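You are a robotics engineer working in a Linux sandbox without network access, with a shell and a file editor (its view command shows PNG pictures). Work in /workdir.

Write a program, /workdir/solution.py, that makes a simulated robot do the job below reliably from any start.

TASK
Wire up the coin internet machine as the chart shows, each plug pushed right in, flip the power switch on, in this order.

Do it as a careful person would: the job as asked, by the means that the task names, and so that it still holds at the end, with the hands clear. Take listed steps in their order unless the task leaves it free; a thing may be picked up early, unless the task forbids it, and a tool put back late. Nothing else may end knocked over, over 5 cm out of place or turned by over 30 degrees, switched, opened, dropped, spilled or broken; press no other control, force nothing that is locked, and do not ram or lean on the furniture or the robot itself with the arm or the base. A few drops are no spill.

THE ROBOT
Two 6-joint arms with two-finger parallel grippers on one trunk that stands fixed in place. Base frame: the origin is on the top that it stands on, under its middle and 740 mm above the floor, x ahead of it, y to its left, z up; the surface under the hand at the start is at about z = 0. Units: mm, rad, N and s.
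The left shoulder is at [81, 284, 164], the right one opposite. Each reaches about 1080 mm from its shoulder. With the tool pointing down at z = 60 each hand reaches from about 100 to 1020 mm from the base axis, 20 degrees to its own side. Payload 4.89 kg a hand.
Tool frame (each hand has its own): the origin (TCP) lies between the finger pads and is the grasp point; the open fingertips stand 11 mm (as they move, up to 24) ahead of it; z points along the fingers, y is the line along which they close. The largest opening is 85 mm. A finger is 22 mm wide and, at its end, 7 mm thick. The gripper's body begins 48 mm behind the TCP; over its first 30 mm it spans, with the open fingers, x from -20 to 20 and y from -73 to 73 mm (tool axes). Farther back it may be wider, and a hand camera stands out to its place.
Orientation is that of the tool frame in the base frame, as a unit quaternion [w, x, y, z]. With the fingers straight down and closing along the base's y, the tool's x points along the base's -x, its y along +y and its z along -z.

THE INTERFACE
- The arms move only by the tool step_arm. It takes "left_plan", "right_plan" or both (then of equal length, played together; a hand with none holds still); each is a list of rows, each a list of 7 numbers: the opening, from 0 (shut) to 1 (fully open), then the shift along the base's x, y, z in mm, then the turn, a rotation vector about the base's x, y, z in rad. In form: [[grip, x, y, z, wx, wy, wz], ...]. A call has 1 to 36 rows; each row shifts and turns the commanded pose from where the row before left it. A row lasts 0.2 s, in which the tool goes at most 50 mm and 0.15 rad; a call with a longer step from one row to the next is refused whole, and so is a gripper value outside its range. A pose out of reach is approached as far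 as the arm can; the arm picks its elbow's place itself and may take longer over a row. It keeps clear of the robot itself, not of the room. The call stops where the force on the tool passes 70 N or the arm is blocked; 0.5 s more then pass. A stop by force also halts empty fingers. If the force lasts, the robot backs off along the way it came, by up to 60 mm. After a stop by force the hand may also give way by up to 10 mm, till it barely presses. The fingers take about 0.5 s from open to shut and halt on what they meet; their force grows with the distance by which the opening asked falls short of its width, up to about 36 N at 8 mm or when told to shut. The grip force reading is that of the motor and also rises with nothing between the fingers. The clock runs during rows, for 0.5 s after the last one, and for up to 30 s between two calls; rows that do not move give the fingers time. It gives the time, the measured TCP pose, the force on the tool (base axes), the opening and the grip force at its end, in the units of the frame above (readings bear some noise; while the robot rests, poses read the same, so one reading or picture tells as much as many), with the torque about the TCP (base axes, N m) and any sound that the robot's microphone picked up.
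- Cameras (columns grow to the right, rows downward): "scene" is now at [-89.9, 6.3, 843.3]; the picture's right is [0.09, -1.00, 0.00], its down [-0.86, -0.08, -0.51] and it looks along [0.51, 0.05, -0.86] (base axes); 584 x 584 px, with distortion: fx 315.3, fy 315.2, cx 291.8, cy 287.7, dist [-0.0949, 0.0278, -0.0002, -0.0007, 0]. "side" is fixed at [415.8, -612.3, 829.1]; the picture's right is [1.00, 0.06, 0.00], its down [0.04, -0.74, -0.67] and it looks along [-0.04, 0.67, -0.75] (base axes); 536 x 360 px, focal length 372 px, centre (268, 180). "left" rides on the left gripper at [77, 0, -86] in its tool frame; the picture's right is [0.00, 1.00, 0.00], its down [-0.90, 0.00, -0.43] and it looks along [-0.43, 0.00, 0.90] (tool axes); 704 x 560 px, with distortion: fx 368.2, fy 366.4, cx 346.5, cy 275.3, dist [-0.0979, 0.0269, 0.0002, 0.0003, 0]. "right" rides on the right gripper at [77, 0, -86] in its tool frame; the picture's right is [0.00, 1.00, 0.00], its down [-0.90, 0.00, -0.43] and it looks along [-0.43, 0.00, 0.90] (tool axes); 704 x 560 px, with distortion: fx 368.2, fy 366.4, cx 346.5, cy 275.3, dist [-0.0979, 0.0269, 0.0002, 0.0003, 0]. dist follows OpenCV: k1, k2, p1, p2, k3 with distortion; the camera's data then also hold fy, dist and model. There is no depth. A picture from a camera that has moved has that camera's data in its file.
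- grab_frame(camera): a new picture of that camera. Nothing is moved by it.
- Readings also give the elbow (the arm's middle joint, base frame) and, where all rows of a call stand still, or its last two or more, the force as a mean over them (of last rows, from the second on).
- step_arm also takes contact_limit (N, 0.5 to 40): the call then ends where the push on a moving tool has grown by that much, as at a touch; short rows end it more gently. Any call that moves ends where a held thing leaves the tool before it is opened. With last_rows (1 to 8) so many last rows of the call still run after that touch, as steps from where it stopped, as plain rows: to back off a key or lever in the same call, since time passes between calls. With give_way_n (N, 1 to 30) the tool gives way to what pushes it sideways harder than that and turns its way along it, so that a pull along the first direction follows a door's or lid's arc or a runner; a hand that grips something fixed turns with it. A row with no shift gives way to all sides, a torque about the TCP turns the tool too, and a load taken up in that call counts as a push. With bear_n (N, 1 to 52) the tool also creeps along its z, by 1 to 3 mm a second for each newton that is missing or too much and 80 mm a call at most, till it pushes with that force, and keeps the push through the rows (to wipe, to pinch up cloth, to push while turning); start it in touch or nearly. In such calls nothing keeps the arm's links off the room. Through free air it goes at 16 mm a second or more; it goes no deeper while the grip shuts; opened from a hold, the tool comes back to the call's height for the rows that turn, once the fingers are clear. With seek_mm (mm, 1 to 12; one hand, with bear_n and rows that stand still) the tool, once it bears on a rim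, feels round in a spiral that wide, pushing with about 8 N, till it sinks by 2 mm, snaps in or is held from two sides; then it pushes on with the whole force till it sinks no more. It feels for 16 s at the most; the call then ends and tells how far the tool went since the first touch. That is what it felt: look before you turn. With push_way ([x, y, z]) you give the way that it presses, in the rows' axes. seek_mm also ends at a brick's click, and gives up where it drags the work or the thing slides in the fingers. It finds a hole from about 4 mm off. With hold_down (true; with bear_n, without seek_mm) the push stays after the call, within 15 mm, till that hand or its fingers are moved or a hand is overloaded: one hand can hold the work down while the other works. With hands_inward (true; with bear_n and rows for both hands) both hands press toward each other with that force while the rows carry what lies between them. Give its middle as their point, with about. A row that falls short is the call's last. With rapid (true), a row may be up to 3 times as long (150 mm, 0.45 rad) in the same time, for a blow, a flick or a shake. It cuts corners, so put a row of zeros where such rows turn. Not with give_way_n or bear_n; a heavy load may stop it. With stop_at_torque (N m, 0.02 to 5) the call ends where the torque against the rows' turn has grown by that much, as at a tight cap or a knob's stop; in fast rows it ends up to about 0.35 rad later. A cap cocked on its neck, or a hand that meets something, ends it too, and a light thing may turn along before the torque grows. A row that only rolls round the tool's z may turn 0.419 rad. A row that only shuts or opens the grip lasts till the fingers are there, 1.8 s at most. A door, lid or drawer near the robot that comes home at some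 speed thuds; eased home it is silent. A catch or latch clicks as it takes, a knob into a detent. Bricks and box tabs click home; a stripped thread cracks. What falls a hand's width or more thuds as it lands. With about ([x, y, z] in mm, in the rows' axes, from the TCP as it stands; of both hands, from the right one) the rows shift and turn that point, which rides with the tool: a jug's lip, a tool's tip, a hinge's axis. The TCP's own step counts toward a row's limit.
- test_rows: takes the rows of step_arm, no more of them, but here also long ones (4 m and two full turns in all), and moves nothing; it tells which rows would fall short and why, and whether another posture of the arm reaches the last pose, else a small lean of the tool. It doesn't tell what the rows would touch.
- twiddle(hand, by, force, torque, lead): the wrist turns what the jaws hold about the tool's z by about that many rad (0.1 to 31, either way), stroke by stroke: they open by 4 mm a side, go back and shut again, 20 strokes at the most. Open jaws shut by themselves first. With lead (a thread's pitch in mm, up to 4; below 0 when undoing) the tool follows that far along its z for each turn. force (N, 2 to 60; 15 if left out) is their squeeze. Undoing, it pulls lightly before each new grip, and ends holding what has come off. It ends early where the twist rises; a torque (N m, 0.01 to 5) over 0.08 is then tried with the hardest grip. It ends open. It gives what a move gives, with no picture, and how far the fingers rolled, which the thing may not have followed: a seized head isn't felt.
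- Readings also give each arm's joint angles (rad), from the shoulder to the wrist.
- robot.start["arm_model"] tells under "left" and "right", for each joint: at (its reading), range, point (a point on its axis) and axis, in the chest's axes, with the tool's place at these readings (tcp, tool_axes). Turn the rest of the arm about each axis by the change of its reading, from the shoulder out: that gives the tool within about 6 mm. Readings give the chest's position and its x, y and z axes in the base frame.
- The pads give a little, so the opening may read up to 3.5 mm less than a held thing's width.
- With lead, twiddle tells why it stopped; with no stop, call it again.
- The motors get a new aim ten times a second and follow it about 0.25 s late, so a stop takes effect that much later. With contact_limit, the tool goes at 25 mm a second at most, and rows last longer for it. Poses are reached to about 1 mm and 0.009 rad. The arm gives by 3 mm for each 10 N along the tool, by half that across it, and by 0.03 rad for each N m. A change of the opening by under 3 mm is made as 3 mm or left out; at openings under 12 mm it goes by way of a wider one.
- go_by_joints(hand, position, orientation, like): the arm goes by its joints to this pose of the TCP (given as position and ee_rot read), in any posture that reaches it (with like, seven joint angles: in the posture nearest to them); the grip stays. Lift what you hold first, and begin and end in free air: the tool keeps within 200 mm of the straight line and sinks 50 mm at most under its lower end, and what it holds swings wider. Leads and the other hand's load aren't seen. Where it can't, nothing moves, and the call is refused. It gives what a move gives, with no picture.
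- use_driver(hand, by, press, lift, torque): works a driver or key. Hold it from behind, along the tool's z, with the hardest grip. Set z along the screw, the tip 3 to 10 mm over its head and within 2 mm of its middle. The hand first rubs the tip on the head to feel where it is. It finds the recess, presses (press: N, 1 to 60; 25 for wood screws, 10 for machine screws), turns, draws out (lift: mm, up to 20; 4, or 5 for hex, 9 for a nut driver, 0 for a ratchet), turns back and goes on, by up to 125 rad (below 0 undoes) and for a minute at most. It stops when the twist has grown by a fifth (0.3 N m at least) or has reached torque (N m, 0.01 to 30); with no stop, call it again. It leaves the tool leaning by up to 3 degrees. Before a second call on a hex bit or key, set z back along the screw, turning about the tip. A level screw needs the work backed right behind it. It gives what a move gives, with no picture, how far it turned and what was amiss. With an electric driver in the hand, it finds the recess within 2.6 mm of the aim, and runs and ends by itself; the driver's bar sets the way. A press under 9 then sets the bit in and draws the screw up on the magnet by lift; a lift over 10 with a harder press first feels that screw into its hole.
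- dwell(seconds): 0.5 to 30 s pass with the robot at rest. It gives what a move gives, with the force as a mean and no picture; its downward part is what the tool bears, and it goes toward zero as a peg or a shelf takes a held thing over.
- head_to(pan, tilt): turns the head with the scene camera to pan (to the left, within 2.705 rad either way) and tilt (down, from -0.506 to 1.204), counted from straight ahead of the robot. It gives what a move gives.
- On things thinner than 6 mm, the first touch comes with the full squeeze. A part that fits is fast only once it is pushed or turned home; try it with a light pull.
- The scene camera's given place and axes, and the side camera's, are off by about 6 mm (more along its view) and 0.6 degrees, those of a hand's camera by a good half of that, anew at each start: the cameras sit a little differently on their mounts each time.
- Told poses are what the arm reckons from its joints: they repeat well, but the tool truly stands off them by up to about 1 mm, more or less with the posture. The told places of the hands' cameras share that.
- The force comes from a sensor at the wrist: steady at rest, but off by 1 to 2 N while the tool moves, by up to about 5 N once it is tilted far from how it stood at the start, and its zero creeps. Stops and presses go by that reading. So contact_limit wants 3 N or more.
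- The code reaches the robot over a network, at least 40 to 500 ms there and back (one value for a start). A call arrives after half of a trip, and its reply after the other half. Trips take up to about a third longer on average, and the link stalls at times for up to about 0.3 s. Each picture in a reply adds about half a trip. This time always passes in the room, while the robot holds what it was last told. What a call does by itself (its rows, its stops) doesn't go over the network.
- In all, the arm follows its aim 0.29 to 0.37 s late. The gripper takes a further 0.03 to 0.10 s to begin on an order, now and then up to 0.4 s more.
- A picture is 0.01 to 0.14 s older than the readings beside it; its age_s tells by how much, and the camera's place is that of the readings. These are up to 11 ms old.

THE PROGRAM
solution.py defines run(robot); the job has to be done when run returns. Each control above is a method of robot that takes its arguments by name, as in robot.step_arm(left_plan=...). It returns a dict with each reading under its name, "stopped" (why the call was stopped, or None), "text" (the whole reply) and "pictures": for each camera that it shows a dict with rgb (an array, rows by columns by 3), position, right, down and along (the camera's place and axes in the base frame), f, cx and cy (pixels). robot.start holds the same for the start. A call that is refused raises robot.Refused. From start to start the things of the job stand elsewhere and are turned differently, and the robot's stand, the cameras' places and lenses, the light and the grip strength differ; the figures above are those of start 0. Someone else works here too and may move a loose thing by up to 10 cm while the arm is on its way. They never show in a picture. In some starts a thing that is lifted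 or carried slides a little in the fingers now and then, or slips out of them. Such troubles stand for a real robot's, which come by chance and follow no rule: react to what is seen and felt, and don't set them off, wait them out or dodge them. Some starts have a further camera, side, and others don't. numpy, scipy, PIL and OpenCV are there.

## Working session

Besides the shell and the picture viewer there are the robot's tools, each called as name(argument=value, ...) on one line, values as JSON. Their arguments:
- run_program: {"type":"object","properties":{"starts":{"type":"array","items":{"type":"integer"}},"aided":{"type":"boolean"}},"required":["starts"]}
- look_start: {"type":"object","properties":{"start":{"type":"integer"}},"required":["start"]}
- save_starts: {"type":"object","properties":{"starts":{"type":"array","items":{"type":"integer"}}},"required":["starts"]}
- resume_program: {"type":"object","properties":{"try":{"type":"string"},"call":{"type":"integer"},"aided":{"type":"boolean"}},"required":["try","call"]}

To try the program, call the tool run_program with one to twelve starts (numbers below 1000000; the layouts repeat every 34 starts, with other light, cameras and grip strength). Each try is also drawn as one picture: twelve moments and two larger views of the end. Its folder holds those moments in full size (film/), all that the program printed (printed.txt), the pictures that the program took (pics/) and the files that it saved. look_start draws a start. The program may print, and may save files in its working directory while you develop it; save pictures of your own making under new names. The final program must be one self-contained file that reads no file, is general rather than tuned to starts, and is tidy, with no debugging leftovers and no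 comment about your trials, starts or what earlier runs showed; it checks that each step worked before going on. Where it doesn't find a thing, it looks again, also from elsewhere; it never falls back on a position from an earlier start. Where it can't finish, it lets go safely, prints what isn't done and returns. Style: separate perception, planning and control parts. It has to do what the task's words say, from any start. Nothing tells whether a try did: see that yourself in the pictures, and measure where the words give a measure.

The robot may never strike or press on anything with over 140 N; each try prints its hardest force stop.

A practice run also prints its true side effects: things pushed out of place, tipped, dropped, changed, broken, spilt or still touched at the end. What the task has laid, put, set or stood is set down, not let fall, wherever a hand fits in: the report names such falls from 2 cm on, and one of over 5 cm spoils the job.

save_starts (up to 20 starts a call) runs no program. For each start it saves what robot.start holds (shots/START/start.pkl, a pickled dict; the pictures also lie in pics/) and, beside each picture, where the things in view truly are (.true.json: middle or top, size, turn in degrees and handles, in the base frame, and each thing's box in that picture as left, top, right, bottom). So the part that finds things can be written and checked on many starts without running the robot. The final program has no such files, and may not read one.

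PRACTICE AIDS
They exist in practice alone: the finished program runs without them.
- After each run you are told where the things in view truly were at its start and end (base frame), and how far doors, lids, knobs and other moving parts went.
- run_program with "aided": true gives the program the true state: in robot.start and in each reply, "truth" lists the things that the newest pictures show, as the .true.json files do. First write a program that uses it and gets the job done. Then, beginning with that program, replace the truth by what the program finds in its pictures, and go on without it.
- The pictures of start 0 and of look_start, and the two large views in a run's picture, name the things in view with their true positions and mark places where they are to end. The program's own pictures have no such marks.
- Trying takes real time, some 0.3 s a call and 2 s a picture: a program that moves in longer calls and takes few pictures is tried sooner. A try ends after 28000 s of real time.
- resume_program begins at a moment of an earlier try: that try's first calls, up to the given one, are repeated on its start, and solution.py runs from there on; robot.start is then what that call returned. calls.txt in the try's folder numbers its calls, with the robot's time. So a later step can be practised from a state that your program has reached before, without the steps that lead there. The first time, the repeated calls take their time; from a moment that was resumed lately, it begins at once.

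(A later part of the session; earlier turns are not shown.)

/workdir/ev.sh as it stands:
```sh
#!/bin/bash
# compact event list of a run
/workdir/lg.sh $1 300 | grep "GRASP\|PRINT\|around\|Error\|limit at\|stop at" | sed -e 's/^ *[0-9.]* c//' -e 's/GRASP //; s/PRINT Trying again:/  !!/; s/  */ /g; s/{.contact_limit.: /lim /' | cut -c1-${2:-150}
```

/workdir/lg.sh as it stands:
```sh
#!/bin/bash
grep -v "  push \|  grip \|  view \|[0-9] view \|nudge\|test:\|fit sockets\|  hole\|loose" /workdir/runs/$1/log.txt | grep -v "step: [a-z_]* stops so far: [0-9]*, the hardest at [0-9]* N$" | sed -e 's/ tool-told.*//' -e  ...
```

run_program(starts=[0,2,4,7,9,10,12,14,21,25,27,28], aided=true)

```text
start 0: the program ran to its end; ended at 655 s after 414 calls; force stops 0; side effects: none; picture: runs/022_start0/film.png
truly, at the start (base frame, mm): grey lead middle [276.0, 329.0, 3.0]; grey plug middle [389.0, 346.0, 7.0], turned -116.0 degrees; grey plug middle [331.0, 229.0, 7.0], turned -116.0 degrees; red lead middle [204.0, 242.0, 4.0]; red plug middle [287.0, 322.0, 7.0], turned -83.0 degrees; red plug middle [303.0, 183.0, 7.0], turned -83.0 degrees; yellow lead middle [234.0, 67.0, 3.0]; yellow plug middle [373.0, 176.0, 7.0], turned -106.0 degrees; yellow plug middle [307.0, -54.0, 7.0], turned -106.0 degrees; green lead middle [240.0, -209.0, 3.0]; green plug middle [335.0, -111.0, 7.0], turned -88.0 degrees; green plug middle [341.0, -301.0, 7.0], turned -88.0 degrees; power switch middle [463.0, -7.0, 100.0], turned to -25.0 degrees (shut -25.0, open 25.0); wiring chart middle [667.0, 67.0, 163.0], turned -89.0 degrees
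truly, at the end (base frame, mm): grey lead middle [323.0, 290.0, 22.0]; grey plug middle [416.0, 340.0, 40.0], turned -90.0 degrees; grey plug middle [416.0, 240.0, 40.0], turned -90.0 degrees; red lead middle [324.0, 112.0, 24.0]; red plug middle [414.0, 185.0, 40.0], turned -90.0 degrees; red plug middle [414.0, 40.0, 39.0], turned -90.0 degrees; yellow lead middle [324.0, -33.0, 17.0]; yellow plug middle [415.0, 130.0, 40.0], turned -90.0 degrees; yellow plug middle [415.0, -160.0, 40.0], turned -91.0 degrees; green lead middle [330.0, -143.0, 22.0]; green plug middle [414.0, -15.0, 40.0], turned -89.0 degrees; green plug middle [414.0, -270.0, 40.0], turned -90.0 degrees; power switch middle [463.0, -23.0, 100.0], turned to 24.9 degrees (shut -25.0, open 25.0)
truly, parts that move: power switch turns from -25 (shut) to 25 (open) degrees: -25 at the start, -25 to 24.9 on the way, 24.9 at the end
t=655 real=712 aside-shift-yell | The machine is wired up and switched on.

start 2: the program ran to its end; ended at 851 s after 526 calls; force stops 0; side effects: none; picture: runs/022_start2/film.png
truly, at the start (base frame, mm): grey lead middle [254.0, 438.0, 3.0]; grey plug middle [368.0, 441.0, 7.0], turned -124.0 degrees; grey plug middle [295.0, 333.0, 7.0], turned -124.0 degrees; red lead middle [289.0, 259.0, 6.0]; red plug middle [390.0, 335.0, 7.0], turned -98.0 degrees; red plug middle [370.0, 197.0, 7.0], turned -98.0 degrees; yellow lead middle [260.0, -36.0, 3.0]; yellow plug middle [364.0, 84.0, 7.0], turned -90.0 degrees; yellow plug middle [363.0, -156.0, 7.0], turned -90.0 degrees; green lead middle [178.0, -231.0, 3.0]; green plug middle [313.0, -212.0, 7.0], turned -126.0 degrees; green plug middle [201.0, -366.0, 7.0], turned -126.0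 degrees; power switch middle [463.0, -57.0, 100.0], turned to -25.0 degrees (shut -25.0, open 25.0); wiring chart middle [676.0, 4.0, 163.0], turned -90.0 degrees
truly, at the end (base frame, mm): grey lead middle [324.0, 240.0, 23.0]; grey plug middle [416.0, 290.0, 40.0], turned -90.0 degrees; grey plug middle [416.0, 190.0, 40.0], turned -90.0 degrees; red lead middle [327.0, 44.0, 22.0]; red plug middle [414.0, 135.0, 40.0], turned -90.0 degrees; red plug middle [414.0, -10.0, 40.0], turned -90.0 degrees; yellow lead middle [324.0, -64.0, 20.0]; yellow plug middle [415.0, 80.0, 40.0], turned -90.0 degrees; yellow plug middle [415.0, -210.0, 40.0], turned -90.0 degrees; green lead middle [329.0, -193.0, 26.0]; green plug middle [414.0, -65.0, 40.0], turned -90.0 degrees; green plug middle [414.0, -320.0, 40.0], turned -90.0 degrees; power switch middle [463.0, -73.0, 100.0], turned to 25.0 degrees (shut -25.0, open 25.0)
truly, parts that move: power switch turns from -25 (shut) to 25 (open) degrees: -25 at the start, -25 to 25 on the way, 25 at the end
t=851 real=904 aside-shift-red | aside-shift-red | shift-grey | aside-shift-gree | drag-yell | shift-yell | drag-gree | The machine is wired up and switched on.

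start 4: the program ran to its end; ended at 618 s after 460 calls; force stops 0; side effects: none; picture: runs/022_start4/film.png
truly, at the start (base frame, mm): grey lead middle [270.0, 299.0, 3.0]; grey plug middle [381.0, 323.0, 7.0], turned -112.0 degrees; grey plug middle [332.0, 203.0, 7.0], turned -112.0 degrees; red lead middle [196.0, 33.0, 4.0]; red plug middle [269.0, 123.0, 7.0], turned -76.0 degrees; red plug middle [303.0, -13.0, 7.0], turned -77.0 degrees; yellow lead middle [267.0, 29.0, 3.0]; yellow plug middle [375.0, 145.0, 7.0], turned -92.0 degrees; yellow plug middle [367.0, -95.0, 7.0], turned -92.0 degrees; green lead middle [318.0, -365.0, 3.0]; green plug middle [350.0, -232.0, 7.0], turned -58.0 degrees; green plug middle [452.0, -393.0, 7.0], turned -58.0 degrees; power switch middle [463.0, -57.0, 100.0], turned to -25.0 degrees (shut -25.0, open 25.0); wiring chart middle [671.0, 32.0, 163.0], turned -88.0 degrees
truly, at the end (base frame, mm): grey lead middle [324.0, 240.0, 23.0]; grey plug middle [416.0, 290.0, 40.0], turned -90.0 degrees; grey plug middle [416.0, 190.0, 40.0], turned -90.0 degrees; red lead middle [324.0, 62.0, 24.0]; red plug middle [414.0, 135.0, 40.0], turned -90.0 degrees; red plug middle [414.0, -10.0, 40.0], turned -89.0 degrees; yellow lead middle [326.0, -65.0, 16.0]; yellow plug middle [415.0, 80.0, 40.0], turned -90.0 degrees; yellow plug middle [415.0, -210.0, 40.0], turned -90.0 degrees; green lead middle [331.0, -193.0, 21.0]; green plug middle [414.0, -65.0, 40.0], turned -89.0 degrees; green plug middle [414.0, -320.0, 40.0], turned -90.0 degrees; power switch middle [463.0, -73.0, 100.0], turned to 24.9 degrees (shut -25.0, open 25.0)
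truly, parts that move: power switch turns from -25 (shut) to 25 (open) degrees: -25 at the start, -25 to 24.9 on the way, 24.9 at the end
t=618 real=713 aside-shift-yell | shift-red | aside-shift-gree | drag-gree | The machine is wired up and switched on.

start 7: the program ran to its end; ended at 732 s after 462 calls; force stops 0; side effects: none; picture: runs/022_start7/film.png
truly, at the start (base frame, mm): grey lead middle [137.0, 216.0, 3.0]; grey plug middle [201.0, 311.0, 7.0], turned -69.0 degrees; grey plug middle [247.0, 189.0, 7.0], turned -69.0 degrees; red lead middle [167.0, 52.0, 3.0]; red plug middle [258.0, 123.0, 7.0], turned -89.0 degrees; red plug middle [260.0, -17.0, 7.0], turned -89.0 degrees; yellow lead middle [245.0, 61.0, 3.0]; yellow plug middle [351.0, 179.0, 7.0], turned -91.0 degrees; yellow plug middle [347.0, -61.0, 7.0], turned -91.0 degrees; green lead middle [175.0, -208.0, 3.0]; green plug middle [281.0, -122.0, 7.0], turned -95.0 degrees; green plug middle [263.0, -311.0, 7.0], turned -95.0 degrees; power switch middle [463.0, -57.0, 100.0], turned to -25.0 degrees (shut -25.0, open 25.0); wiring chart middle [667.0, 20.0, 163.0], turned -90.0 degrees
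truly, at the end (base frame, mm): grey lead middle [324.0, 241.0, 26.0]; grey plug middle [416.0, 290.0, 40.0], turned -90.0 degrees; grey plug middle [416.0, 190.0, 40.0], turned -90.0 degrees; red lead middle [324.0, 63.0, 24.0]; red plug middle [414.0, 135.0, 40.0], turned -90.0 degrees; red plug middle [414.0, -10.0, 40.0], turned -90.0 degrees; yellow lead middle [318.0, -71.0, 18.0]; yellow plug middle [415.0, 79.0, 40.0], turned -88.0 degrees; yellow plug middle [415.0, -209.0, 40.0], turned -92.0 degrees; green lead middle [330.0, -193.0, 22.0]; green plug middle [414.0, -65.0, 40.0], turned -89.0 degrees; green plug middle [414.0, -320.0, 40.0], turned -90.0 degrees; power switch middle [463.0, -73.0, 100.0], turned to 24.9 degrees (shut -25.0, open 25.0)
truly, parts that move: power switch turns from -25 (shut) to 25 (open) degrees: -25 at the start, -25 to 24.9 on the way, 24.9 at the end
t=732 real=806 aside-shift-yell | drag-grey | drag-gree | the lead is held back. | shift-gree | The machine is wired up and switched on.

start 9: the program ran to its end; ended at 744 s after 446 calls; force stops 0; side effects: none; picture: runs/022_start9/film.png
truly, at the start (base frame, mm): grey lead middle [263.0, 219.0, 3.0]; grey plug middle [316.0, 305.0, 7.0], turned -59.0 degrees; grey plug middle [383.0, 194.0, 7.0], turned -59.0 degrees; red lead middle [133.0, 134.0, 3.0]; red plug middle [243.0, 168.0, 7.0], turned -110.0 degrees; red plug middle [195.0, 37.0, 7.0], turned -110.0 degrees; yellow lead middle [219.0, -115.0, 3.0]; yellow plug middle [326.0, 2.0, 7.0], turned -92.0 degrees; yellow plug middle [319.0, -238.0, 7.0], turned -92.0 degrees; green lead middle [273.0, -419.0, 3.0]; green plug middle [310.0, -288.0, 7.0], turned -60.0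 degrees; green plug middle [406.0, -452.0, 7.0], turned -60.0 degrees; power switch middle [413.0, -107.0, 100.0], turned to -25.0 degrees (shut -25.0, open 25.0); wiring chart middle [617.0, -30.0, 163.0], turned -90.0 degrees
truly, at the end (base frame, mm): grey lead middle [278.0, 209.0, 24.0]; grey plug middle [366.0, 240.0, 40.0], turned -90.0 degrees; grey plug middle [366.0, 140.0, 40.0], turned -90.0 degrees; red lead middle [274.0, 13.0, 24.0]; red plug middle [364.0, 85.0, 40.0], turned -90.0 degrees; red plug middle [364.0, -60.0, 40.0], turned -90.0 degrees; yellow lead middle [276.0, -115.0, 16.0]; yellow plug middle [365.0, 30.0, 40.0], turned -90.0 degrees; yellow plug middle [365.0, -260.0, 40.0], turned -90.0 degrees; green lead middle [280.0, -242.0, 24.0]; green plug middle [363.0, -115.0, 40.0], turned -90.0 degrees; green plug middle [364.0, -370.0, 40.0], turned -90.0 degrees; power switch middle [413.0, -123.0, 100.0], turned to 24.9 degrees (shut -25.0, open 25.0)
truly, parts that move: power switch turns from -25 (shut) to 25 (open) degrees: -25 at the start, -25 to 24.9 on the way, 24.9 at the end
t=744 real=779 drag-grey | aside-shift-gree | drag-gree | The machine is wired up and switched on.

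start 10: the program ran to its end; ended at 607 s after 448 calls; force stops 0; side effects: none; picture: runs/022_start10/film.png
truly, at the start (base frame, mm): grey lead middle [150.0, 206.0, 3.0]; grey plug middle [205.0, 305.0, 7.0], turned -64.0 degrees; grey plug middle [263.0, 189.0, 7.0], turned -64.0 degrees; red lead middle [271.0, 211.0, 3.0]; red plug middle [357.0, 288.0, 7.0], turned -85.0 degrees; red plug middle [368.0, 148.0, 7.0], turned -85.0 degrees; yellow lead middle [242.0, -42.0, 3.0]; yellow plug middle [340.0, 83.0, 7.0], turned -87.0 degrees; yellow plug middle [352.0, -157.0, 7.0], turned -87.0 degrees; green lead middle [293.0, -401.0, 3.0]; green plug middle [366.0, -287.0, 7.0], turned -77.0 degrees; green plug middle [409.0, -472.0, 7.0], turned -77.0 degrees; power switch middle [463.0, -57.0, 100.0], turned to -25.0 degrees (shut -25.0, open 25.0); wiring chart middle [667.0, 20.0, 163.0], turned -90.0 degrees
truly, at the end (base frame, mm): grey lead middle [324.0, 240.0, 25.0]; grey plug middle [416.0, 290.0, 40.0], turned -90.0 degrees; grey plug middle [416.0, 190.0, 40.0], turned -90.0 degrees; red lead middle [324.0, 62.0, 26.0]; red plug middle [414.0, 135.0, 40.0], turned -90.0 degrees; red plug middle [413.0, -10.0, 41.0], turned -90.0 degrees; yellow lead middle [326.0, -65.0, 16.0]; yellow plug middle [415.0, 80.0, 40.0], turned -90.0 degrees; yellow plug middle [415.0, -210.0, 40.0], turned -90.0 degrees; green lead middle [330.0, -192.0, 24.0]; green plug middle [414.0, -65.0, 40.0], turned -90.0 degrees; green plug middle [414.0, -320.0, 40.0], turned -90.0 degrees; power switch middle [463.0, -73.0, 100.0], turned to 24.9 degrees (shut -25.0, open 25.0)
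truly, parts that move: power switch turns from -25 (shut) to 25 (open) degrees: -25 at the start, -25 to 24.9 on the way, 24.9 at the end
t=606 real=695 aside-shift-red | aside-shift-red | drag-grey | The machine is wired up and switched on.

start 12: the program ran to its end; ended at 733 s after 454 calls; force stops 0; side effects: none; picture: runs/022_start12/film.png
truly, at the start (base frame, mm): grey lead middle [222.0, 395.0, 3.0]; grey plug middle [334.0, 415.0, 7.0], turned -115.0 degrees; grey plug middle [279.0, 297.0, 7.0], turned -115.0 degrees; red lead middle [246.0, 27.0, 4.0]; red plug middle [305.0, 127.0, 7.0], turned -68.0 degrees; red plug middle [358.0, -4.0, 7.0], turned -67.0 degrees; yellow lead middle [241.0, 68.0, 3.0]; yellow plug middle [377.0, 154.0, 7.0], turned -102.0 degrees; yellow plug middle [307.0, -74.0, 7.0], turned -108.0 degrees; green lead middle [324.0, -443.0, 3.0]; green plug middle [348.0, -309.0, 7.0], turned -54.0 degrees; green plug middle [459.0, -463.0, 7.0], turned -54.0 degrees; power switch middle [463.0, -57.0, 100.0], turned to -25.0 degrees (shut -25.0, open 25.0); wiring chart middle [674.0, 27.0, 163.0], turned -88.0 degrees
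truly, at the end (base frame, mm): grey lead middle [324.0, 240.0, 23.0]; grey plug middle [416.0, 290.0, 40.0], turned -90.0 degrees; grey plug middle [416.0, 190.0, 40.0], turned -90.0 degrees; red lead middle [326.0, 62.0, 19.0]; red plug middle [414.0, 135.0, 40.0], turned -90.0 degrees; red plug middle [414.0, -10.0, 40.0], turned -90.0 degrees; yellow lead middle [324.0, -64.0, 19.0]; yellow plug middle [415.0, 80.0, 40.0], turned -90.0 degrees; yellow plug middle [415.0, -210.0, 40.0], turned -91.0 degrees; green lead middle [330.0, -193.0, 25.0]; green plug middle [414.0, -65.0, 40.0], turned -90.0 degrees; green plug middle [414.0, -320.0, 40.0], turned -90.0 degrees; power switch middle [463.0, -73.0, 100.0], turned to 24.9 degrees (shut -25.0, open 25.0)
truly, parts that move: power switch turns from -25 (shut) to 25 (open) degrees: -25 at the start, -25 to 24.9 on the way, 24.9 at the end
t=733 real=771 aside-shift-yell | shift-grey | drag-gree | The machine is wired up and switched on.

start 14: the program ran to its end; ended at 704 s after 495 calls; force stops 0; side effects: none; picture: runs/022_start14/film.png
truly, at the start (base frame, mm): grey lead middle [203.0, 297.0, 4.0]; grey plug middle [309.0, 336.0, 7.0], turned -105.0 degrees; grey plug middle [276.0, 210.0, 7.0], turned -105.0 degrees; red lead middle [211.0, 206.0, 3.0]; red plug middle [304.0, 274.0, 7.0], turned -91.0 degrees; red plug middle [302.0, 134.0, 7.0], turned -91.0 degrees; yellow lead middle [209.0, -55.0, 3.0]; yellow plug middle [297.0, 77.0, 7.0], turned -83.0 degrees; yellow plug middle [328.0, -161.0, 7.0], turned -83.0 degrees; green lead middle [131.0, -196.0, 4.0]; green plug middle [262.0, -150.0, 7.0], turned -114.0 degrees; green plug middle [179.0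, -322.0, 7.0], turned -114.0 degrees; power switch middle [463.0, -57.0, 100.0], turned to -25.0 degrees (shut -25.0, open 25.0); wiring chart middle [665.0, 78.0, 163.0], turned -90.0 degrees
truly, at the end (base frame, mm): grey lead middle [324.0, 240.0, 23.0]; grey plug middle [416.0, 290.0, 40.0], turned -90.0 degrees; grey plug middle [416.0, 190.0, 40.0], turned -90.0 degrees; red lead middle [325.0, 62.0, 19.0]; red plug middle [414.0, 135.0, 40.0], turned -90.0 degrees; red plug middle [413.0, -10.0, 39.0], turned -90.0 degrees; yellow lead middle [324.0, -69.0, 18.0]; yellow plug middle [415.0, 80.0, 40.0], turned -89.0 degrees; yellow plug middle [415.0, -210.0, 40.0], turned -90.0 degrees; green lead middle [329.0, -191.0, 25.0]; green plug middle [414.0, -65.0, 40.0], turned -90.0 degrees; green plug middle [414.0, -320.0, 40.0], turned -90.0 degrees; power switch middle [463.0, -73.0, 100.0], turned to 25.0 degrees (shut -25.0, open 25.0)
truly, parts that move: power switch turns from -25 (shut) to 25 (open) degrees: -25 at the start, -25 to 25 on the way, 25 at the end
t=704 real=804 shift-grey | drag-red | drag-yell | drag-gree | drag-gree | The machine is wired up and switched on.

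start 21: the program ran to its end; ended at 768 s after 441 calls; force stops 0; side effects: none; picture: runs/022_start21/film.png
truly, at the start (base frame, mm): grey lead middle [235.0, 206.0, 3.0]; grey plug middle [308.0, 294.0, 7.0], turned -75.0 degrees; grey plug middle [341.0, 168.0, 7.0], turned -75.0 degrees; red lead middle [211.0, 188.0, 4.0]; red plug middle [313.0, 236.0, 7.0], turned -104.0 degrees; red plug middle [287.0, 98.0, 7.0], turned -101.0 degrees; yellow lead middle [220.0, -19.0, 3.0]; yellow plug middle [359.0, 76.0, 7.0], turned -107.0 degrees; yellow plug middle [289.0, -154.0, 7.0], turned -107.0 degrees; green lead middle [237.0, -421.0, 3.0]; green plug middle [253.0, -285.0, 7.0], turned -51.0 degrees; green plug middle [373.0, -433.0, 7.0], turned -51.0 degrees; power switch middle [463.0, -57.0, 100.0], turned to -25.0 degrees (shut -25.0, open 25.0); wiring chart middle [665.0, 18.0, 163.0], turned -89.0 degrees
truly, at the end (base frame, mm): grey lead middle [324.0, 240.0, 23.0]; grey plug middle [416.0, 290.0, 40.0], turned -90.0 degrees; grey plug middle [416.0, 190.0, 40.0], turned -90.0 degrees; red lead middle [324.0, 63.0, 26.0]; red plug middle [414.0, 135.0, 40.0], turned -90.0 degrees; red plug middle [414.0, -10.0, 40.0], turned -90.0 degrees; yellow lead middle [324.0, -73.0, 16.0]; yellow plug middle [415.0, 80.0, 40.0], turned -90.0 degrees; yellow plug middle [415.0, -210.0, 40.0], turned -90.0 degrees; green lead middle [330.0, -192.0, 25.0]; green plug middle [414.0, -65.0, 40.0], turned -90.0 degrees; green plug middle [414.0, -320.0, 40.0], turned -90.0 degrees; power switch middle [463.0, -73.0, 100.0], turned to 24.9 degrees (shut -25.0, open 25.0)
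truly, parts that move: power switch turns from -25 (shut) to 25 (open) degrees: -25 at the start, -25 to 24.9 on the way, 24.9 at the end
t=768 real=784 aside-shift-red | aside-shift-red | shift-gree | The machine is wired up and switched on.

start 25: the program ran to its end; ended at 684 s after 484 calls; force stops 0; side effects: none; picture: runs/022_start25/film.png
truly, at the start (base frame, mm): grey lead middle [291.0, 259.0, 3.0]; grey plug middle [386.0, 321.0, 7.0], turned -92.0 degrees; grey plug middle [381.0, 191.0, 7.0], turned -92.0 degrees; red lead middle [193.0, 97.0, 4.0]; red plug middle [287.0, 164.0, 7.0], turned -92.0 degrees; red plug middle [282.0, 24.0, 7.0], turned -92.0 degrees; yellow lead middle [241.0, 70.0, 3.0]; yellow plug middle [378.0, 151.0, 7.0], turned -108.0 degrees; yellow plug middle [303.0, -77.0, 7.0], turned -108.0 degrees; green lead middle [346.0, -382.0, 3.0]; green plug middle [374.0, -249.0, 7.0], turned -56.0 degrees; green plug middle [480.0, -406.0, 7.0], turned -56.0 degrees; power switch middle [463.0, -57.0, 100.0], turned to -25.0 degrees (shut -25.0, open 25.0); wiring chart middle [672.0, 6.0, 163.0], turned -90.0 degrees
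truly, at the end (base frame, mm): grey lead middle [324.0, 240.0, 22.0]; grey plug middle [416.0, 290.0, 40.0], turned -90.0 degrees; grey plug middle [416.0, 190.0, 40.0], turned -90.0 degrees; red lead middle [324.0, 62.0, 22.0]; red plug middle [414.0, 135.0, 40.0], turned -90.0 degrees; red plug middle [414.0, -10.0, 40.0], turned -90.0 degrees; yellow lead middle [326.0, -65.0, 16.0]; yellow plug middle [415.0, 80.0, 40.0], turned -90.0 degrees; yellow plug middle [415.0, -210.0, 40.0], turned -90.0 degrees; green lead middle [331.0, -192.0, 21.0]; green plug middle [414.0, -65.0, 40.0], turned -90.0 degrees; green plug middle [414.0, -320.0, 40.0], turned -90.0 degrees; power switch middle [463.0, -73.0, 100.0], turned to 24.9 degrees (shut -25.0, open 25.0)
truly, parts that move: power switch turns from -25 (shut) to 25 (open) degrees: -25 at the start, -25 to 24.9 on the way, 24.9 at the end
t=684 real=742 aside-shift-yell | aside-shift-gree | no grasp reaches the green plug. | drag-gree | The machine is wired up and switched on.

start 27: the program ran to its end; ended at 710 s after 489 calls; force stops 0; side effects: none; picture: runs/022_start27/film.png
truly, at the start (base frame, mm): grey lead middle [182.0, 247.0, 3.0]; grey plug middle [262.0, 328.0, 7.0], turned -80.0 degrees; grey plug middle [285.0, 200.0, 7.0], turned -80.0 degrees; red lead middle [160.0, 60.0, 3.0]; red plug middle [227.0, 155.0, 7.0], turned -72.0 degrees; red plug middle [269.0, 21.0, 7.0], turned -72.0 degrees; yellow lead middle [274.0, 48.0, 3.0]; yellow plug middle [371.0, 172.0, 7.0], turned -87.0 degrees; yellow plug middle [383.0, -67.0, 7.0], turned -87.0 degrees; green lead middle [122.0, -147.0, 3.0]; green plug middle [256.0, -123.0, 7.0], turned -124.0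 degrees; green plug middle [150.0, -280.0, 7.0], turned -124.0 degrees; power switch middle [463.0, -57.0, 100.0], turned to -25.0 degrees (shut -25.0, open 25.0); wiring chart middle [667.0, 20.0, 163.0], turned -90.0 degrees
truly, at the end (base frame, mm): grey lead middle [324.0, 240.0, 23.0]; grey plug middle [416.0, 290.0, 40.0], turned -90.0 degrees; grey plug middle [416.0, 190.0, 40.0], turned -90.0 degrees; red lead middle [324.0, 62.0, 23.0]; red plug middle [414.0, 135.0, 40.0], turned -90.0 degrees; red plug middle [414.0, -10.0, 40.0], turned -90.0 degrees; yellow lead middle [325.0, -61.0, 16.0]; yellow plug middle [415.0, 80.0, 40.0], turned -90.0 degrees; yellow plug middle [415.0, -210.0, 40.0], turned -91.0 degrees; green lead middle [330.0, -191.0, 23.0]; green plug middle [414.0, -65.0, 40.0], turned -90.0 degrees; green plug middle [414.0, -320.0, 40.0], turned -90.0 degrees; power switch middle [463.0, -73.0, 100.0], turned to 24.9 degrees (shut -25.0, open 25.0)
truly, parts that move: power switch turns from -25 (shut) to 25 (open) degrees: -25 at the start, -25 to 24.9 on the way, 24.9 at the end
t=710 real=776 aside-drag-yell | shift-grey | drag-yell | drag-gree | The machine is wired up and switched on.

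start 28: the program ran to its end; ended at 645 s after 472 calls; force stops 0; side effects: none; picture: runs/022_start28/film.png
truly, at the start (base frame, mm): grey lead middle [276.0, 249.0, 3.0]; grey plug middle [382.0, 291.0, 7.0], turned -103.0 degrees; grey plug middle [353.0, 165.0, 7.0], turned -104.0 degrees; red lead middle [199.0, 184.0, 4.0]; red plug middle [295.0, 247.0, 7.0], turned -94.0 degrees; red plug middle [286.0, 107.0, 7.0], turned -95.0 degrees; yellow lead middle [209.0, 15.0, 4.0]; yellow plug middle [258.0, 165.0, 7.0], turned -66.0 degrees; yellow plug middle [352.0, -50.0, 7.0], turned -65.0 degrees; green lead middle [216.0, -287.0, 3.0]; green plug middle [334.0, -221.0, 7.0], turned -105.0 degrees; green plug middle [285.0, -404.0, 7.0], turned -105.0 degrees; power switch middle [463.0, -57.0, 100.0], turned to -25.0 degrees (shut -25.0, open 25.0); wiring chart middle [660.0, 30.0, 163.0], turned -90.0 degrees
truly, at the end (base frame, mm): grey lead middle [324.0, 240.0, 23.0]; grey plug middle [416.0, 290.0, 40.0], turned -90.0 degrees; grey plug middle [416.0, 190.0, 40.0], turned -90.0 degrees; red lead middle [325.0, 62.0, 21.0]; red plug middle [414.0, 135.0, 40.0], turned -90.0 degrees; red plug middle [414.0, -10.0, 40.0], turned -90.0 degrees; yellow lead middle [323.0, -65.0, 21.0]; yellow plug middle [415.0, 80.0, 40.0], turned -90.0 degrees; yellow plug middle [415.0, -210.0, 40.0], turned -90.0 degrees; green lead middle [331.0, -192.0, 22.0]; green plug middle [414.0, -65.0, 40.0], turned -90.0 degrees; green plug middle [414.0, -320.0, 40.0], turned -90.0 degrees; power switch middle [463.0, -73.0, 100.0], turned to 24.9 degrees (shut -25.0, open 25.0)
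truly, parts that move: power switch turns from -25 (shut) to 25 (open) degrees: -25 at the start, -25 to 24.9 on the way, 24.9 at the end
t=644 real=746 aside-shift-gree | the yellow plug has slid in the fingers. | shift-gree | The machine is wired up and switched on.
```

```bash
cd /workdir; grep -n -B22 -A30 "has slid" runs/022_start28/log.txt | cut -c1-200
```

```text
189- 345.5 c239     push  2.0 short -0.5 depth 13.5 yz [ 0.1 -0. ] F [-17.4  -1.8   1.6] 
190- 346.9 c240     push  2.0 short -0.6 depth 13.6 yz [ 0. -0.] F [-24.   -0.8   2.6] 
191- 348.3 c241     push  2.0 short -0.7 depth 13.7 yz [ 0.  -0.1] F [-30.   -0.2   4. ] 
192- 349.7 c242     push -7.7 short -0.7 depth 13.7 yz [ 0.1 -0.2] F [-7.   1.  -1.7] 
193- 351.2 c243     push -1.8 short -0.7 depth 13.7 yz [ 0.1 -0.3] F [-0.5 -0.1 -3.6] 
194- 351.2 c243   pushed True snap True
195- 352.6 c244     grip 23.0 w 22.8 F [ 0.1 -1.  -0.6]
196- 361.4 c250 view 41 left [416.4  90.9 264.5] w 28.1 tool-told [-0.1 -0.1  0.3]
197- 361.4 c250   loose yell [304.  81.] -0 ; gree [ 348. -157.] 22 ; gree [ 287. -402.] -15
198- 364.5 c253 view 42 left [346.4 231.2 264.5] w 28.1 tool-told [ 0.1 -0.3  0.4]
199- 367.3 c256 view 43 left [346.4 -49.6 264.5] w 28.1 tool-told [0.3 0.1 0.5]
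200- 367.3 c256   around v41 yellow timer NET z 7.0 pitch 0  course 31 TRUE d[1.2 0.7 0. ] h-1 tilt89 z[0.0, 15.0]
201- 367.3 c257 GRASP v41 yellow [304.  81.] -0 -> timer NET  left plug to socket l15 s-2 g5.2 o28  cost 0.8 h42  
202- 370.2 c259 view 44 left [284.5  81.4  95.1] w 28.1 tool-told [ 0.2 -0.2 -0.3]
203- 377.0 c262     grip 19.5 w 20.1 F [-1.  -0.9  0.9]
204- 378.6 c263     grip 16.0 w 16.0 F [-0.8 -1.1  0.8]
205- 380.0 c264     grip 13.0 w 16.0 F [-0.7 -1.   0.8]
206- 381.4 c265     grip 0.0 w 16.0 F [-0.4 -0.8  0.8]
207- 381.4 c265   took w 16.0 in tool [-1.6 -0.  25.9] F [-0.4 -0.8  0.8] z 31.6
208- 387.4 c267 view 45 left [381.2  79.3  64.7] w 16.0 tool-told [-0.   0.  -0.4]
209- 387.4 c267   held fit yellow d [ 5.8 -0.4  0. ] q0.90 TRUE d[-1.7  1.   0.3] h-0 tilt90 z[33.0, 47.0]
210- 396.1 c270     grip 23.0 w 22.8 F [-0.6 -0.7  0.3]
211: 399.6 c271 PRINT Trying again: the yellow plug has slid in the fingers.
212- 402.0 c274 view 46 left [416.9  96.1 265.6] w 28.1 tool-told [ 0.1 -0.3  0.3]
213- 402.0 c274   loose yell [363.  74.] 15 ; gree [ 348. -157.] 23 ; gree [ 287. -402.] -15
214- 405.2 c277 view 47 left [347.2 235.6 265.6] w 28.1 tool-told [-0.1 -0.   0.5]
215- 408.1 c280 view 48 left [346.9 -44.1 265.3] w 28.1 tool-told [ 0.1 -0.1  0.5]
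216- 408.1 c280   around v46 yellow timer NET z 7.0 pitch 0  course 31 TRUE d[-1.   1.9  0. ] h-0 tilt88 z[0.0, 15.0]
217- 408.1 c281 GRASP v46 yellow [363.  74.] 15 -> timer NET  left plug to socket l15 s-2 g1.8 o28  cost 4.5 h42  
218- 411.1 c283 view 49 left [344.2  69.   94.9] w 28.1 tool-told [-0.  -0.5 -0.3]
219- 418.0 c286     grip 19.5 w 20.1 F [-1.2 -0.7  1. ]
220- 419.2 c287     grip 16.0 w 16.0 F [-1.3 -0.7  1.2]
221- 420.6 c288     grip 13.0 w 16.0 F [-1.4 -1.   1.3]
222- 422.0 c289     grip 0.0 w 16.0 F [-1.4 -0.7  1.5]
223- 422.0 c289   took w 16.0 in tool [-2.1  0.  22.4] F [-1.4 -0.7  1.5] z 28.1
224- 425.8 c291 view 50 left [382.   79.8  60.9] w 16.0 tool-told [-0.1 -0.4  0. ]
225- 425.8 c291   held fit yellow d [ 0.3 -0.5 -0. ] q0.90 TRUE d[-1.5  1.1  0.2] h-0 tilt88 z[33.0, 48.0]
226- 425.8 c291   hole [ 0.  -0.3  0.2]
227- 430.0 c294     push  4.0 short 12.4 depth 0.6 yz [-0.4 -0.6] F [-0.1 -0.1  0. ] 
228- 431.4 c295     push  2.0 short 10.4 depth 2.6 yz [ 0. -0.] F [-1.3 -0.7  2. ] 
229- 432.8 c296     push  2.0 short 10.0 depth 3.0 yz [0.4 0. ] F [-5.1  0.5  1.8] 
230- 434.2 c297     push  2.0 short 8.6 depth 4.4 yz [0.3 0.1] F [-8.1  1.1  2.5] 
231- 435.6 c298     push  2.0 short 6.6 depth 6.4 yz [0.3 0.3] F [-5.8  1.2  2.5] 
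232- 437.0 c299     push  2.0 short 5.7 depth 7.3 yz [0.4 0.1] F [-10.    1.5   2.8] 
233- 438.4 c300     push  2.0 short 4.8 depth 8.2 yz [0.4 0.5] F [-13.3  -1.    3.3] 
234- 439.9 c301     push  2.0 short 4.8 depth 8.2 yz [0.4 0.6] F [-17.8   1.6   2.2] 
235- 441.3 c302     push  2.0 short 4.0 depth 9.0 yz [0.3 0.5] F [-22.2   0.1   2.2] 
236- 442.7 c303    step: left_ heard: snap
237- 442.7 c303     push  2.0 short -0.1 depth 13.1 yz [0.5 0.1] F [-18.8  -0.5   0. ] SNAP
238- 444.1 c304     push  2.0 short -0.1 depth 13.1 yz [0.4 0.1] F [-22.5  -1.1   2.3] 
239- 445.5 c305     push  2.0 short -0.1 depth 13.1 yz [0.4 0.2] F [-28.6  -0.5   3.6] 
240- 446.9 c306     push  2.0 short -0.3 depth 13.3 yz [0.4 0.2] F [-34.2   0.7   1.8] 
241- 448.4 c307     push -8.7 short -0.4 depth 13.4 yz [ 0.4 -0.1] F [-9.  -2.6 -3.7] 
--
353- 608.0 c444 view 67 right [436.9 -35.7 204.9] w 28.1 tool-told [ 0.4 -0.4  0.2]
354- 608.0 c444 gap green -64.0 -1.3
355- 608.0 c444 gap red -9.0 -0.7
356- 615.5 c449 view 68 left [437.1 106.6 205.6] w 28.1 tool-told [ 0.3 -0.2  0.4]
357- 615.5 c449 gap yellow 79.0 -0.3
358- 615.5 c449 gap red 134.0 -0.3
359- 617.6 c452 view 69 left [437.7 239.4 205.5] w 28.1 tool-told [-0.1 -0.1  0. ]
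360- 617.6 c452 gap grey 189.0 -0.5
361- 617.6 c452 gap grey 289.0 -0.1
362- 620.7 c455 view 70 left [424.7 -65.9 201.4] w 28.1 tool-told [-0.2  0.  -0.1]
363- 620.7 c455 switch False
364- 626.4 c458     nudge [459.7 -34.9 118.3] [-0.3  0.3  1.2]
365- 627.9 c459     nudge [460.4 -36.4 118.9] [-1.   6.6  2.4]
366- 629.3 c460     nudge [460.4 -40.8 118.8] [-1.1  4.2  3.7]
367- 630.7 c461     nudge [460.1 -45.3 118.6] [0.3 1.  0.7]
368- 632.1 c462    step: left_ heard: click
369- 632.1 c462     nudge [459.7 -49.3 117.8] [ 0.1 -0.6  1.2]
370- 633.5 c463     nudge [460.1 -52.7 118.6] [-1.  -0.7  1.1]
371- 634.9 c464     nudge [459.8 -55.8 118.5] [-0.4 -0.1  0.5]
372- 638.7 c468 view 71 left [424.2 -66.  202.6] w 28.1 tool-told [ 0.  -0.1 -0.1]
373- 638.7 c468 switch True
374- 644.5 c472 PRINT The machine is wired up and switched on.
375: 644.5 c472 SUMMARY ['aside-shift-gree', 'the yellow plug has slid in the fingers.', 'shift-gree', 'The machine is wired up and switched on.'] ['1/23N/-0.0,0.3', '1/26N/0.3,0.3', '1/19N/0.3,0.1', 
```

```bash
cd /workdir; ./ev.sh 022_start7 | tail -12; echo; ./ev.sh 022_start25 | tail -14; grep -h "held fit" runs/022*/log.txt | awk '{print $5,$7,$8,$9,$10,$11,$12,$13,$14,$15,$16,$17}' | sort | awk 'NR%4==0' | head -30
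```

```text
322 around v51 green supply 12 V z 7.0 pitch 0 COVERED course 31 TRUE d[0.2 0.9 0. ] h0 tilt90 z[0.0, 14.0]
323 v51 green [ 317. -105.] 5 -> supply 12 V right DRAG l0 s0 g-1.5 o22 cost 12.3 h29 site [-36. 0.] spot [ 211. -114.] 5
327 stop at right [ 280.7 -108. 24.2] h5 F [ 0.2 -0.5 1.1] lim 5}
332 stop at right [ 217.1 -112.8 35.8] h5 F [5.8 0.9 1. ] lim 9}
335 !! the lead is held back.
344 around v55 green supply 12 V z 7.0 pitch 0 course 30 TRUE d[-0.3 0.9 0. ] h0 tilt90 z[0.0, 14.0]
345 v55 green [ 316. -108.] 4 -> supply 12 V right DIRECT l15 s-2 g1.8 o28 cost 0.0 h42 
381 around v60 green router POWER z 7.0 pitch 0 course 31 TRUE d[-0.4 -0.5 0. ] h0 tilt90 z[0.0, 14.0]
382 v60 green [ 267. -309.] -45 -> router POWER right SHIFT l-15 s-2 g1.8 o28 cost 6.5 h14 spot [ 373. -308.] 0
402 around v64 green router POWER z 7.0 pitch 0 course 31 TRUE d[-0.7 0.8 0. ] h-0 tilt90 z[0.0, 14.0]
403 v64 green [ 376. -308.] -19 -> router POWER right DIRECT l15 s-2 g1.8 o28 cost 0.0 h42 
462 PRINT The machine is wired up and switched on.

253 around v42 yellow timer NET z 7.0 pitch 0 course 30 TRUE d[ 0.8 -0.2 0. ] h0 tilt90 z[0.0, 14.0]
254 v42 yellow [341. 79.] -57 -> timer NET left DIRECT l15 s-2 g1.8 o28 cost 0.0 h42 
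295 around v47 yellow router LAN z 7.0 pitch 0 course 31 TRUE d[1.6 0.5 0. ] h-1 tilt90 z[0.0, 14.0]
296 v47 yellow [299. -78.] -2 -> router LAN right DIRECT l15 s-2 g1.8 o28 cost 0.0 h42 
337 around v53 green supply 12 V z 7.0 pitch 0 course 24 TRUE d[0.6 0.5 0. ] h-0 tilt90 z[0.0, 14.0]
338 v53 green [ 356. -158.] 39 -> supply 12 V right DIRECT l15 s-2 g1.8 o28 cost 0.0 h42 
375 around v58 green router POWER z 7.0 pitch 0 course 0 TRUE d[0.6 0.4 0. ] h0 tilt90 z[0.0, 14.0]
375 !! no grasp reaches the green plug.
399 around v61 green router POWER z 7.0 pitch 0 course 23 TRUE d[0.6 0.4 0. ] h0 tilt90 z[0.0, 14.0]
400 v61 green [ 444. -368.] -41 -> router POWER left DRAG l30 s0 g-1.5 o22 cost 14.8 h14 site [-78. 2.] spot [ 313. -248.] -41
404 stop at left [ 377.4 -307.1 26.4] h-42 F [-0.3 0.4 0.4] lim 5}
422 around v65 green router POWER z 7.0 pitch 0 course 23 TRUE d[-0.3 -0.1 0. ] h-1 tilt90 z[0.0, 14.0]
423 v65 green [ 375. -299.] -32 -> router POWER right DIRECT l15 s-2 g1.8 o28 cost 0.0 h42 
484 PRINT The machine is wired up and switched on.
green [ 0.3 -0. 0. ] q0.87 TRUE d[-0.8 -0.2 0.4] h-0
green [ 1.2 -0.4 0. ] q0.89 TRUE d[-2.1 0.3 1.7] h1
green [-0.1 -0.3 -0. ] q0.87 TRUE d[ 0.7 0.6 -0.2] h-0
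green [-0.3 -0.4 0. ] q0.85 TRUE d[ 0.1 0.2 -0. ]
green [-1.5 1.3 0. ] q0.85 TRUE d[ 2.1 -1.3 -0.1] h0
green [1.2 0.6 0. ] q0.85 TRUE d[-1.4 -0.9 0.6] h-0 tilt90
grey [ 0.8 -0.1 -0. ] q0.52 TRUE d[-0.2 0.2 -0.3] h-0
grey [ 1.2 0.5 -0. ] q0.74 TRUE d[-0.1 -0.3 0.3] h0
grey [ 1.7 -0.3 -0. ] q0.65 TRUE d[-1.5 0.1 0.4] h-0
grey [-0.1 0.5 -0. ] q0.68 TRUE d[-0.4 -0.3 -0.4] h0 tilt90
grey [0.1 0.7 0. ] q0.65 TRUE d[-0.1 -0.3 0. ] h-0
grey [0.9 0.6 0. ] q0.77 TRUE d[-1.5 -0.7 0.4] h-0 tilt90
red [ 0.4 0.2 -0. ] q0.92 TRUE d[2.1 0.9 0.1] h0
red [ 0.5 0.6 -0. ] q0.91 TRUE d[-0.1 -0.9 0.3] h0
red [ 1.6 0.1 -0. ] q0.91 TRUE d[-1.2 -0.3 0.5] h0
red [-0.4 -0.3 0. ] q0.91 TRUE d[-0.1 0.5 -0.7] h0 tilt94
red [-0.8 0.9 0. ] q0.91 TRUE d[ 0.8 -0.2 0.1] h-0
red [1.3 0.5 0. ] q0.92 TRUE d[-1.1 -0.7 0.6] h-0 tilt90
yellow [ 0.9 -0.5 -0. ] q0.93 TRUE d[-0.9 0.3 0.4] h-0
yellow [-0.1 -0.1 -0. ] q0.93 TRUE d[-1.5 0.6 0.4] h-0 tilt90
yellow [-0.2 1.3 0. ] q0.91 TRUE d[ 1.1 -0.3 -0.5] h-0
yellow [-0.8 -0.1 -0. ] q0.93 TRUE d[ 1.3 0.1 -0.1] h-0
yellow [-0.9 1.2 -0. ] q0.91 TRUE d[ 1.7 -0.7 -0.9] h-0
yellow [0.2 0.6 0. ] q0.91 TRUE d[-1.1 -0.6 0. ] h-0
```

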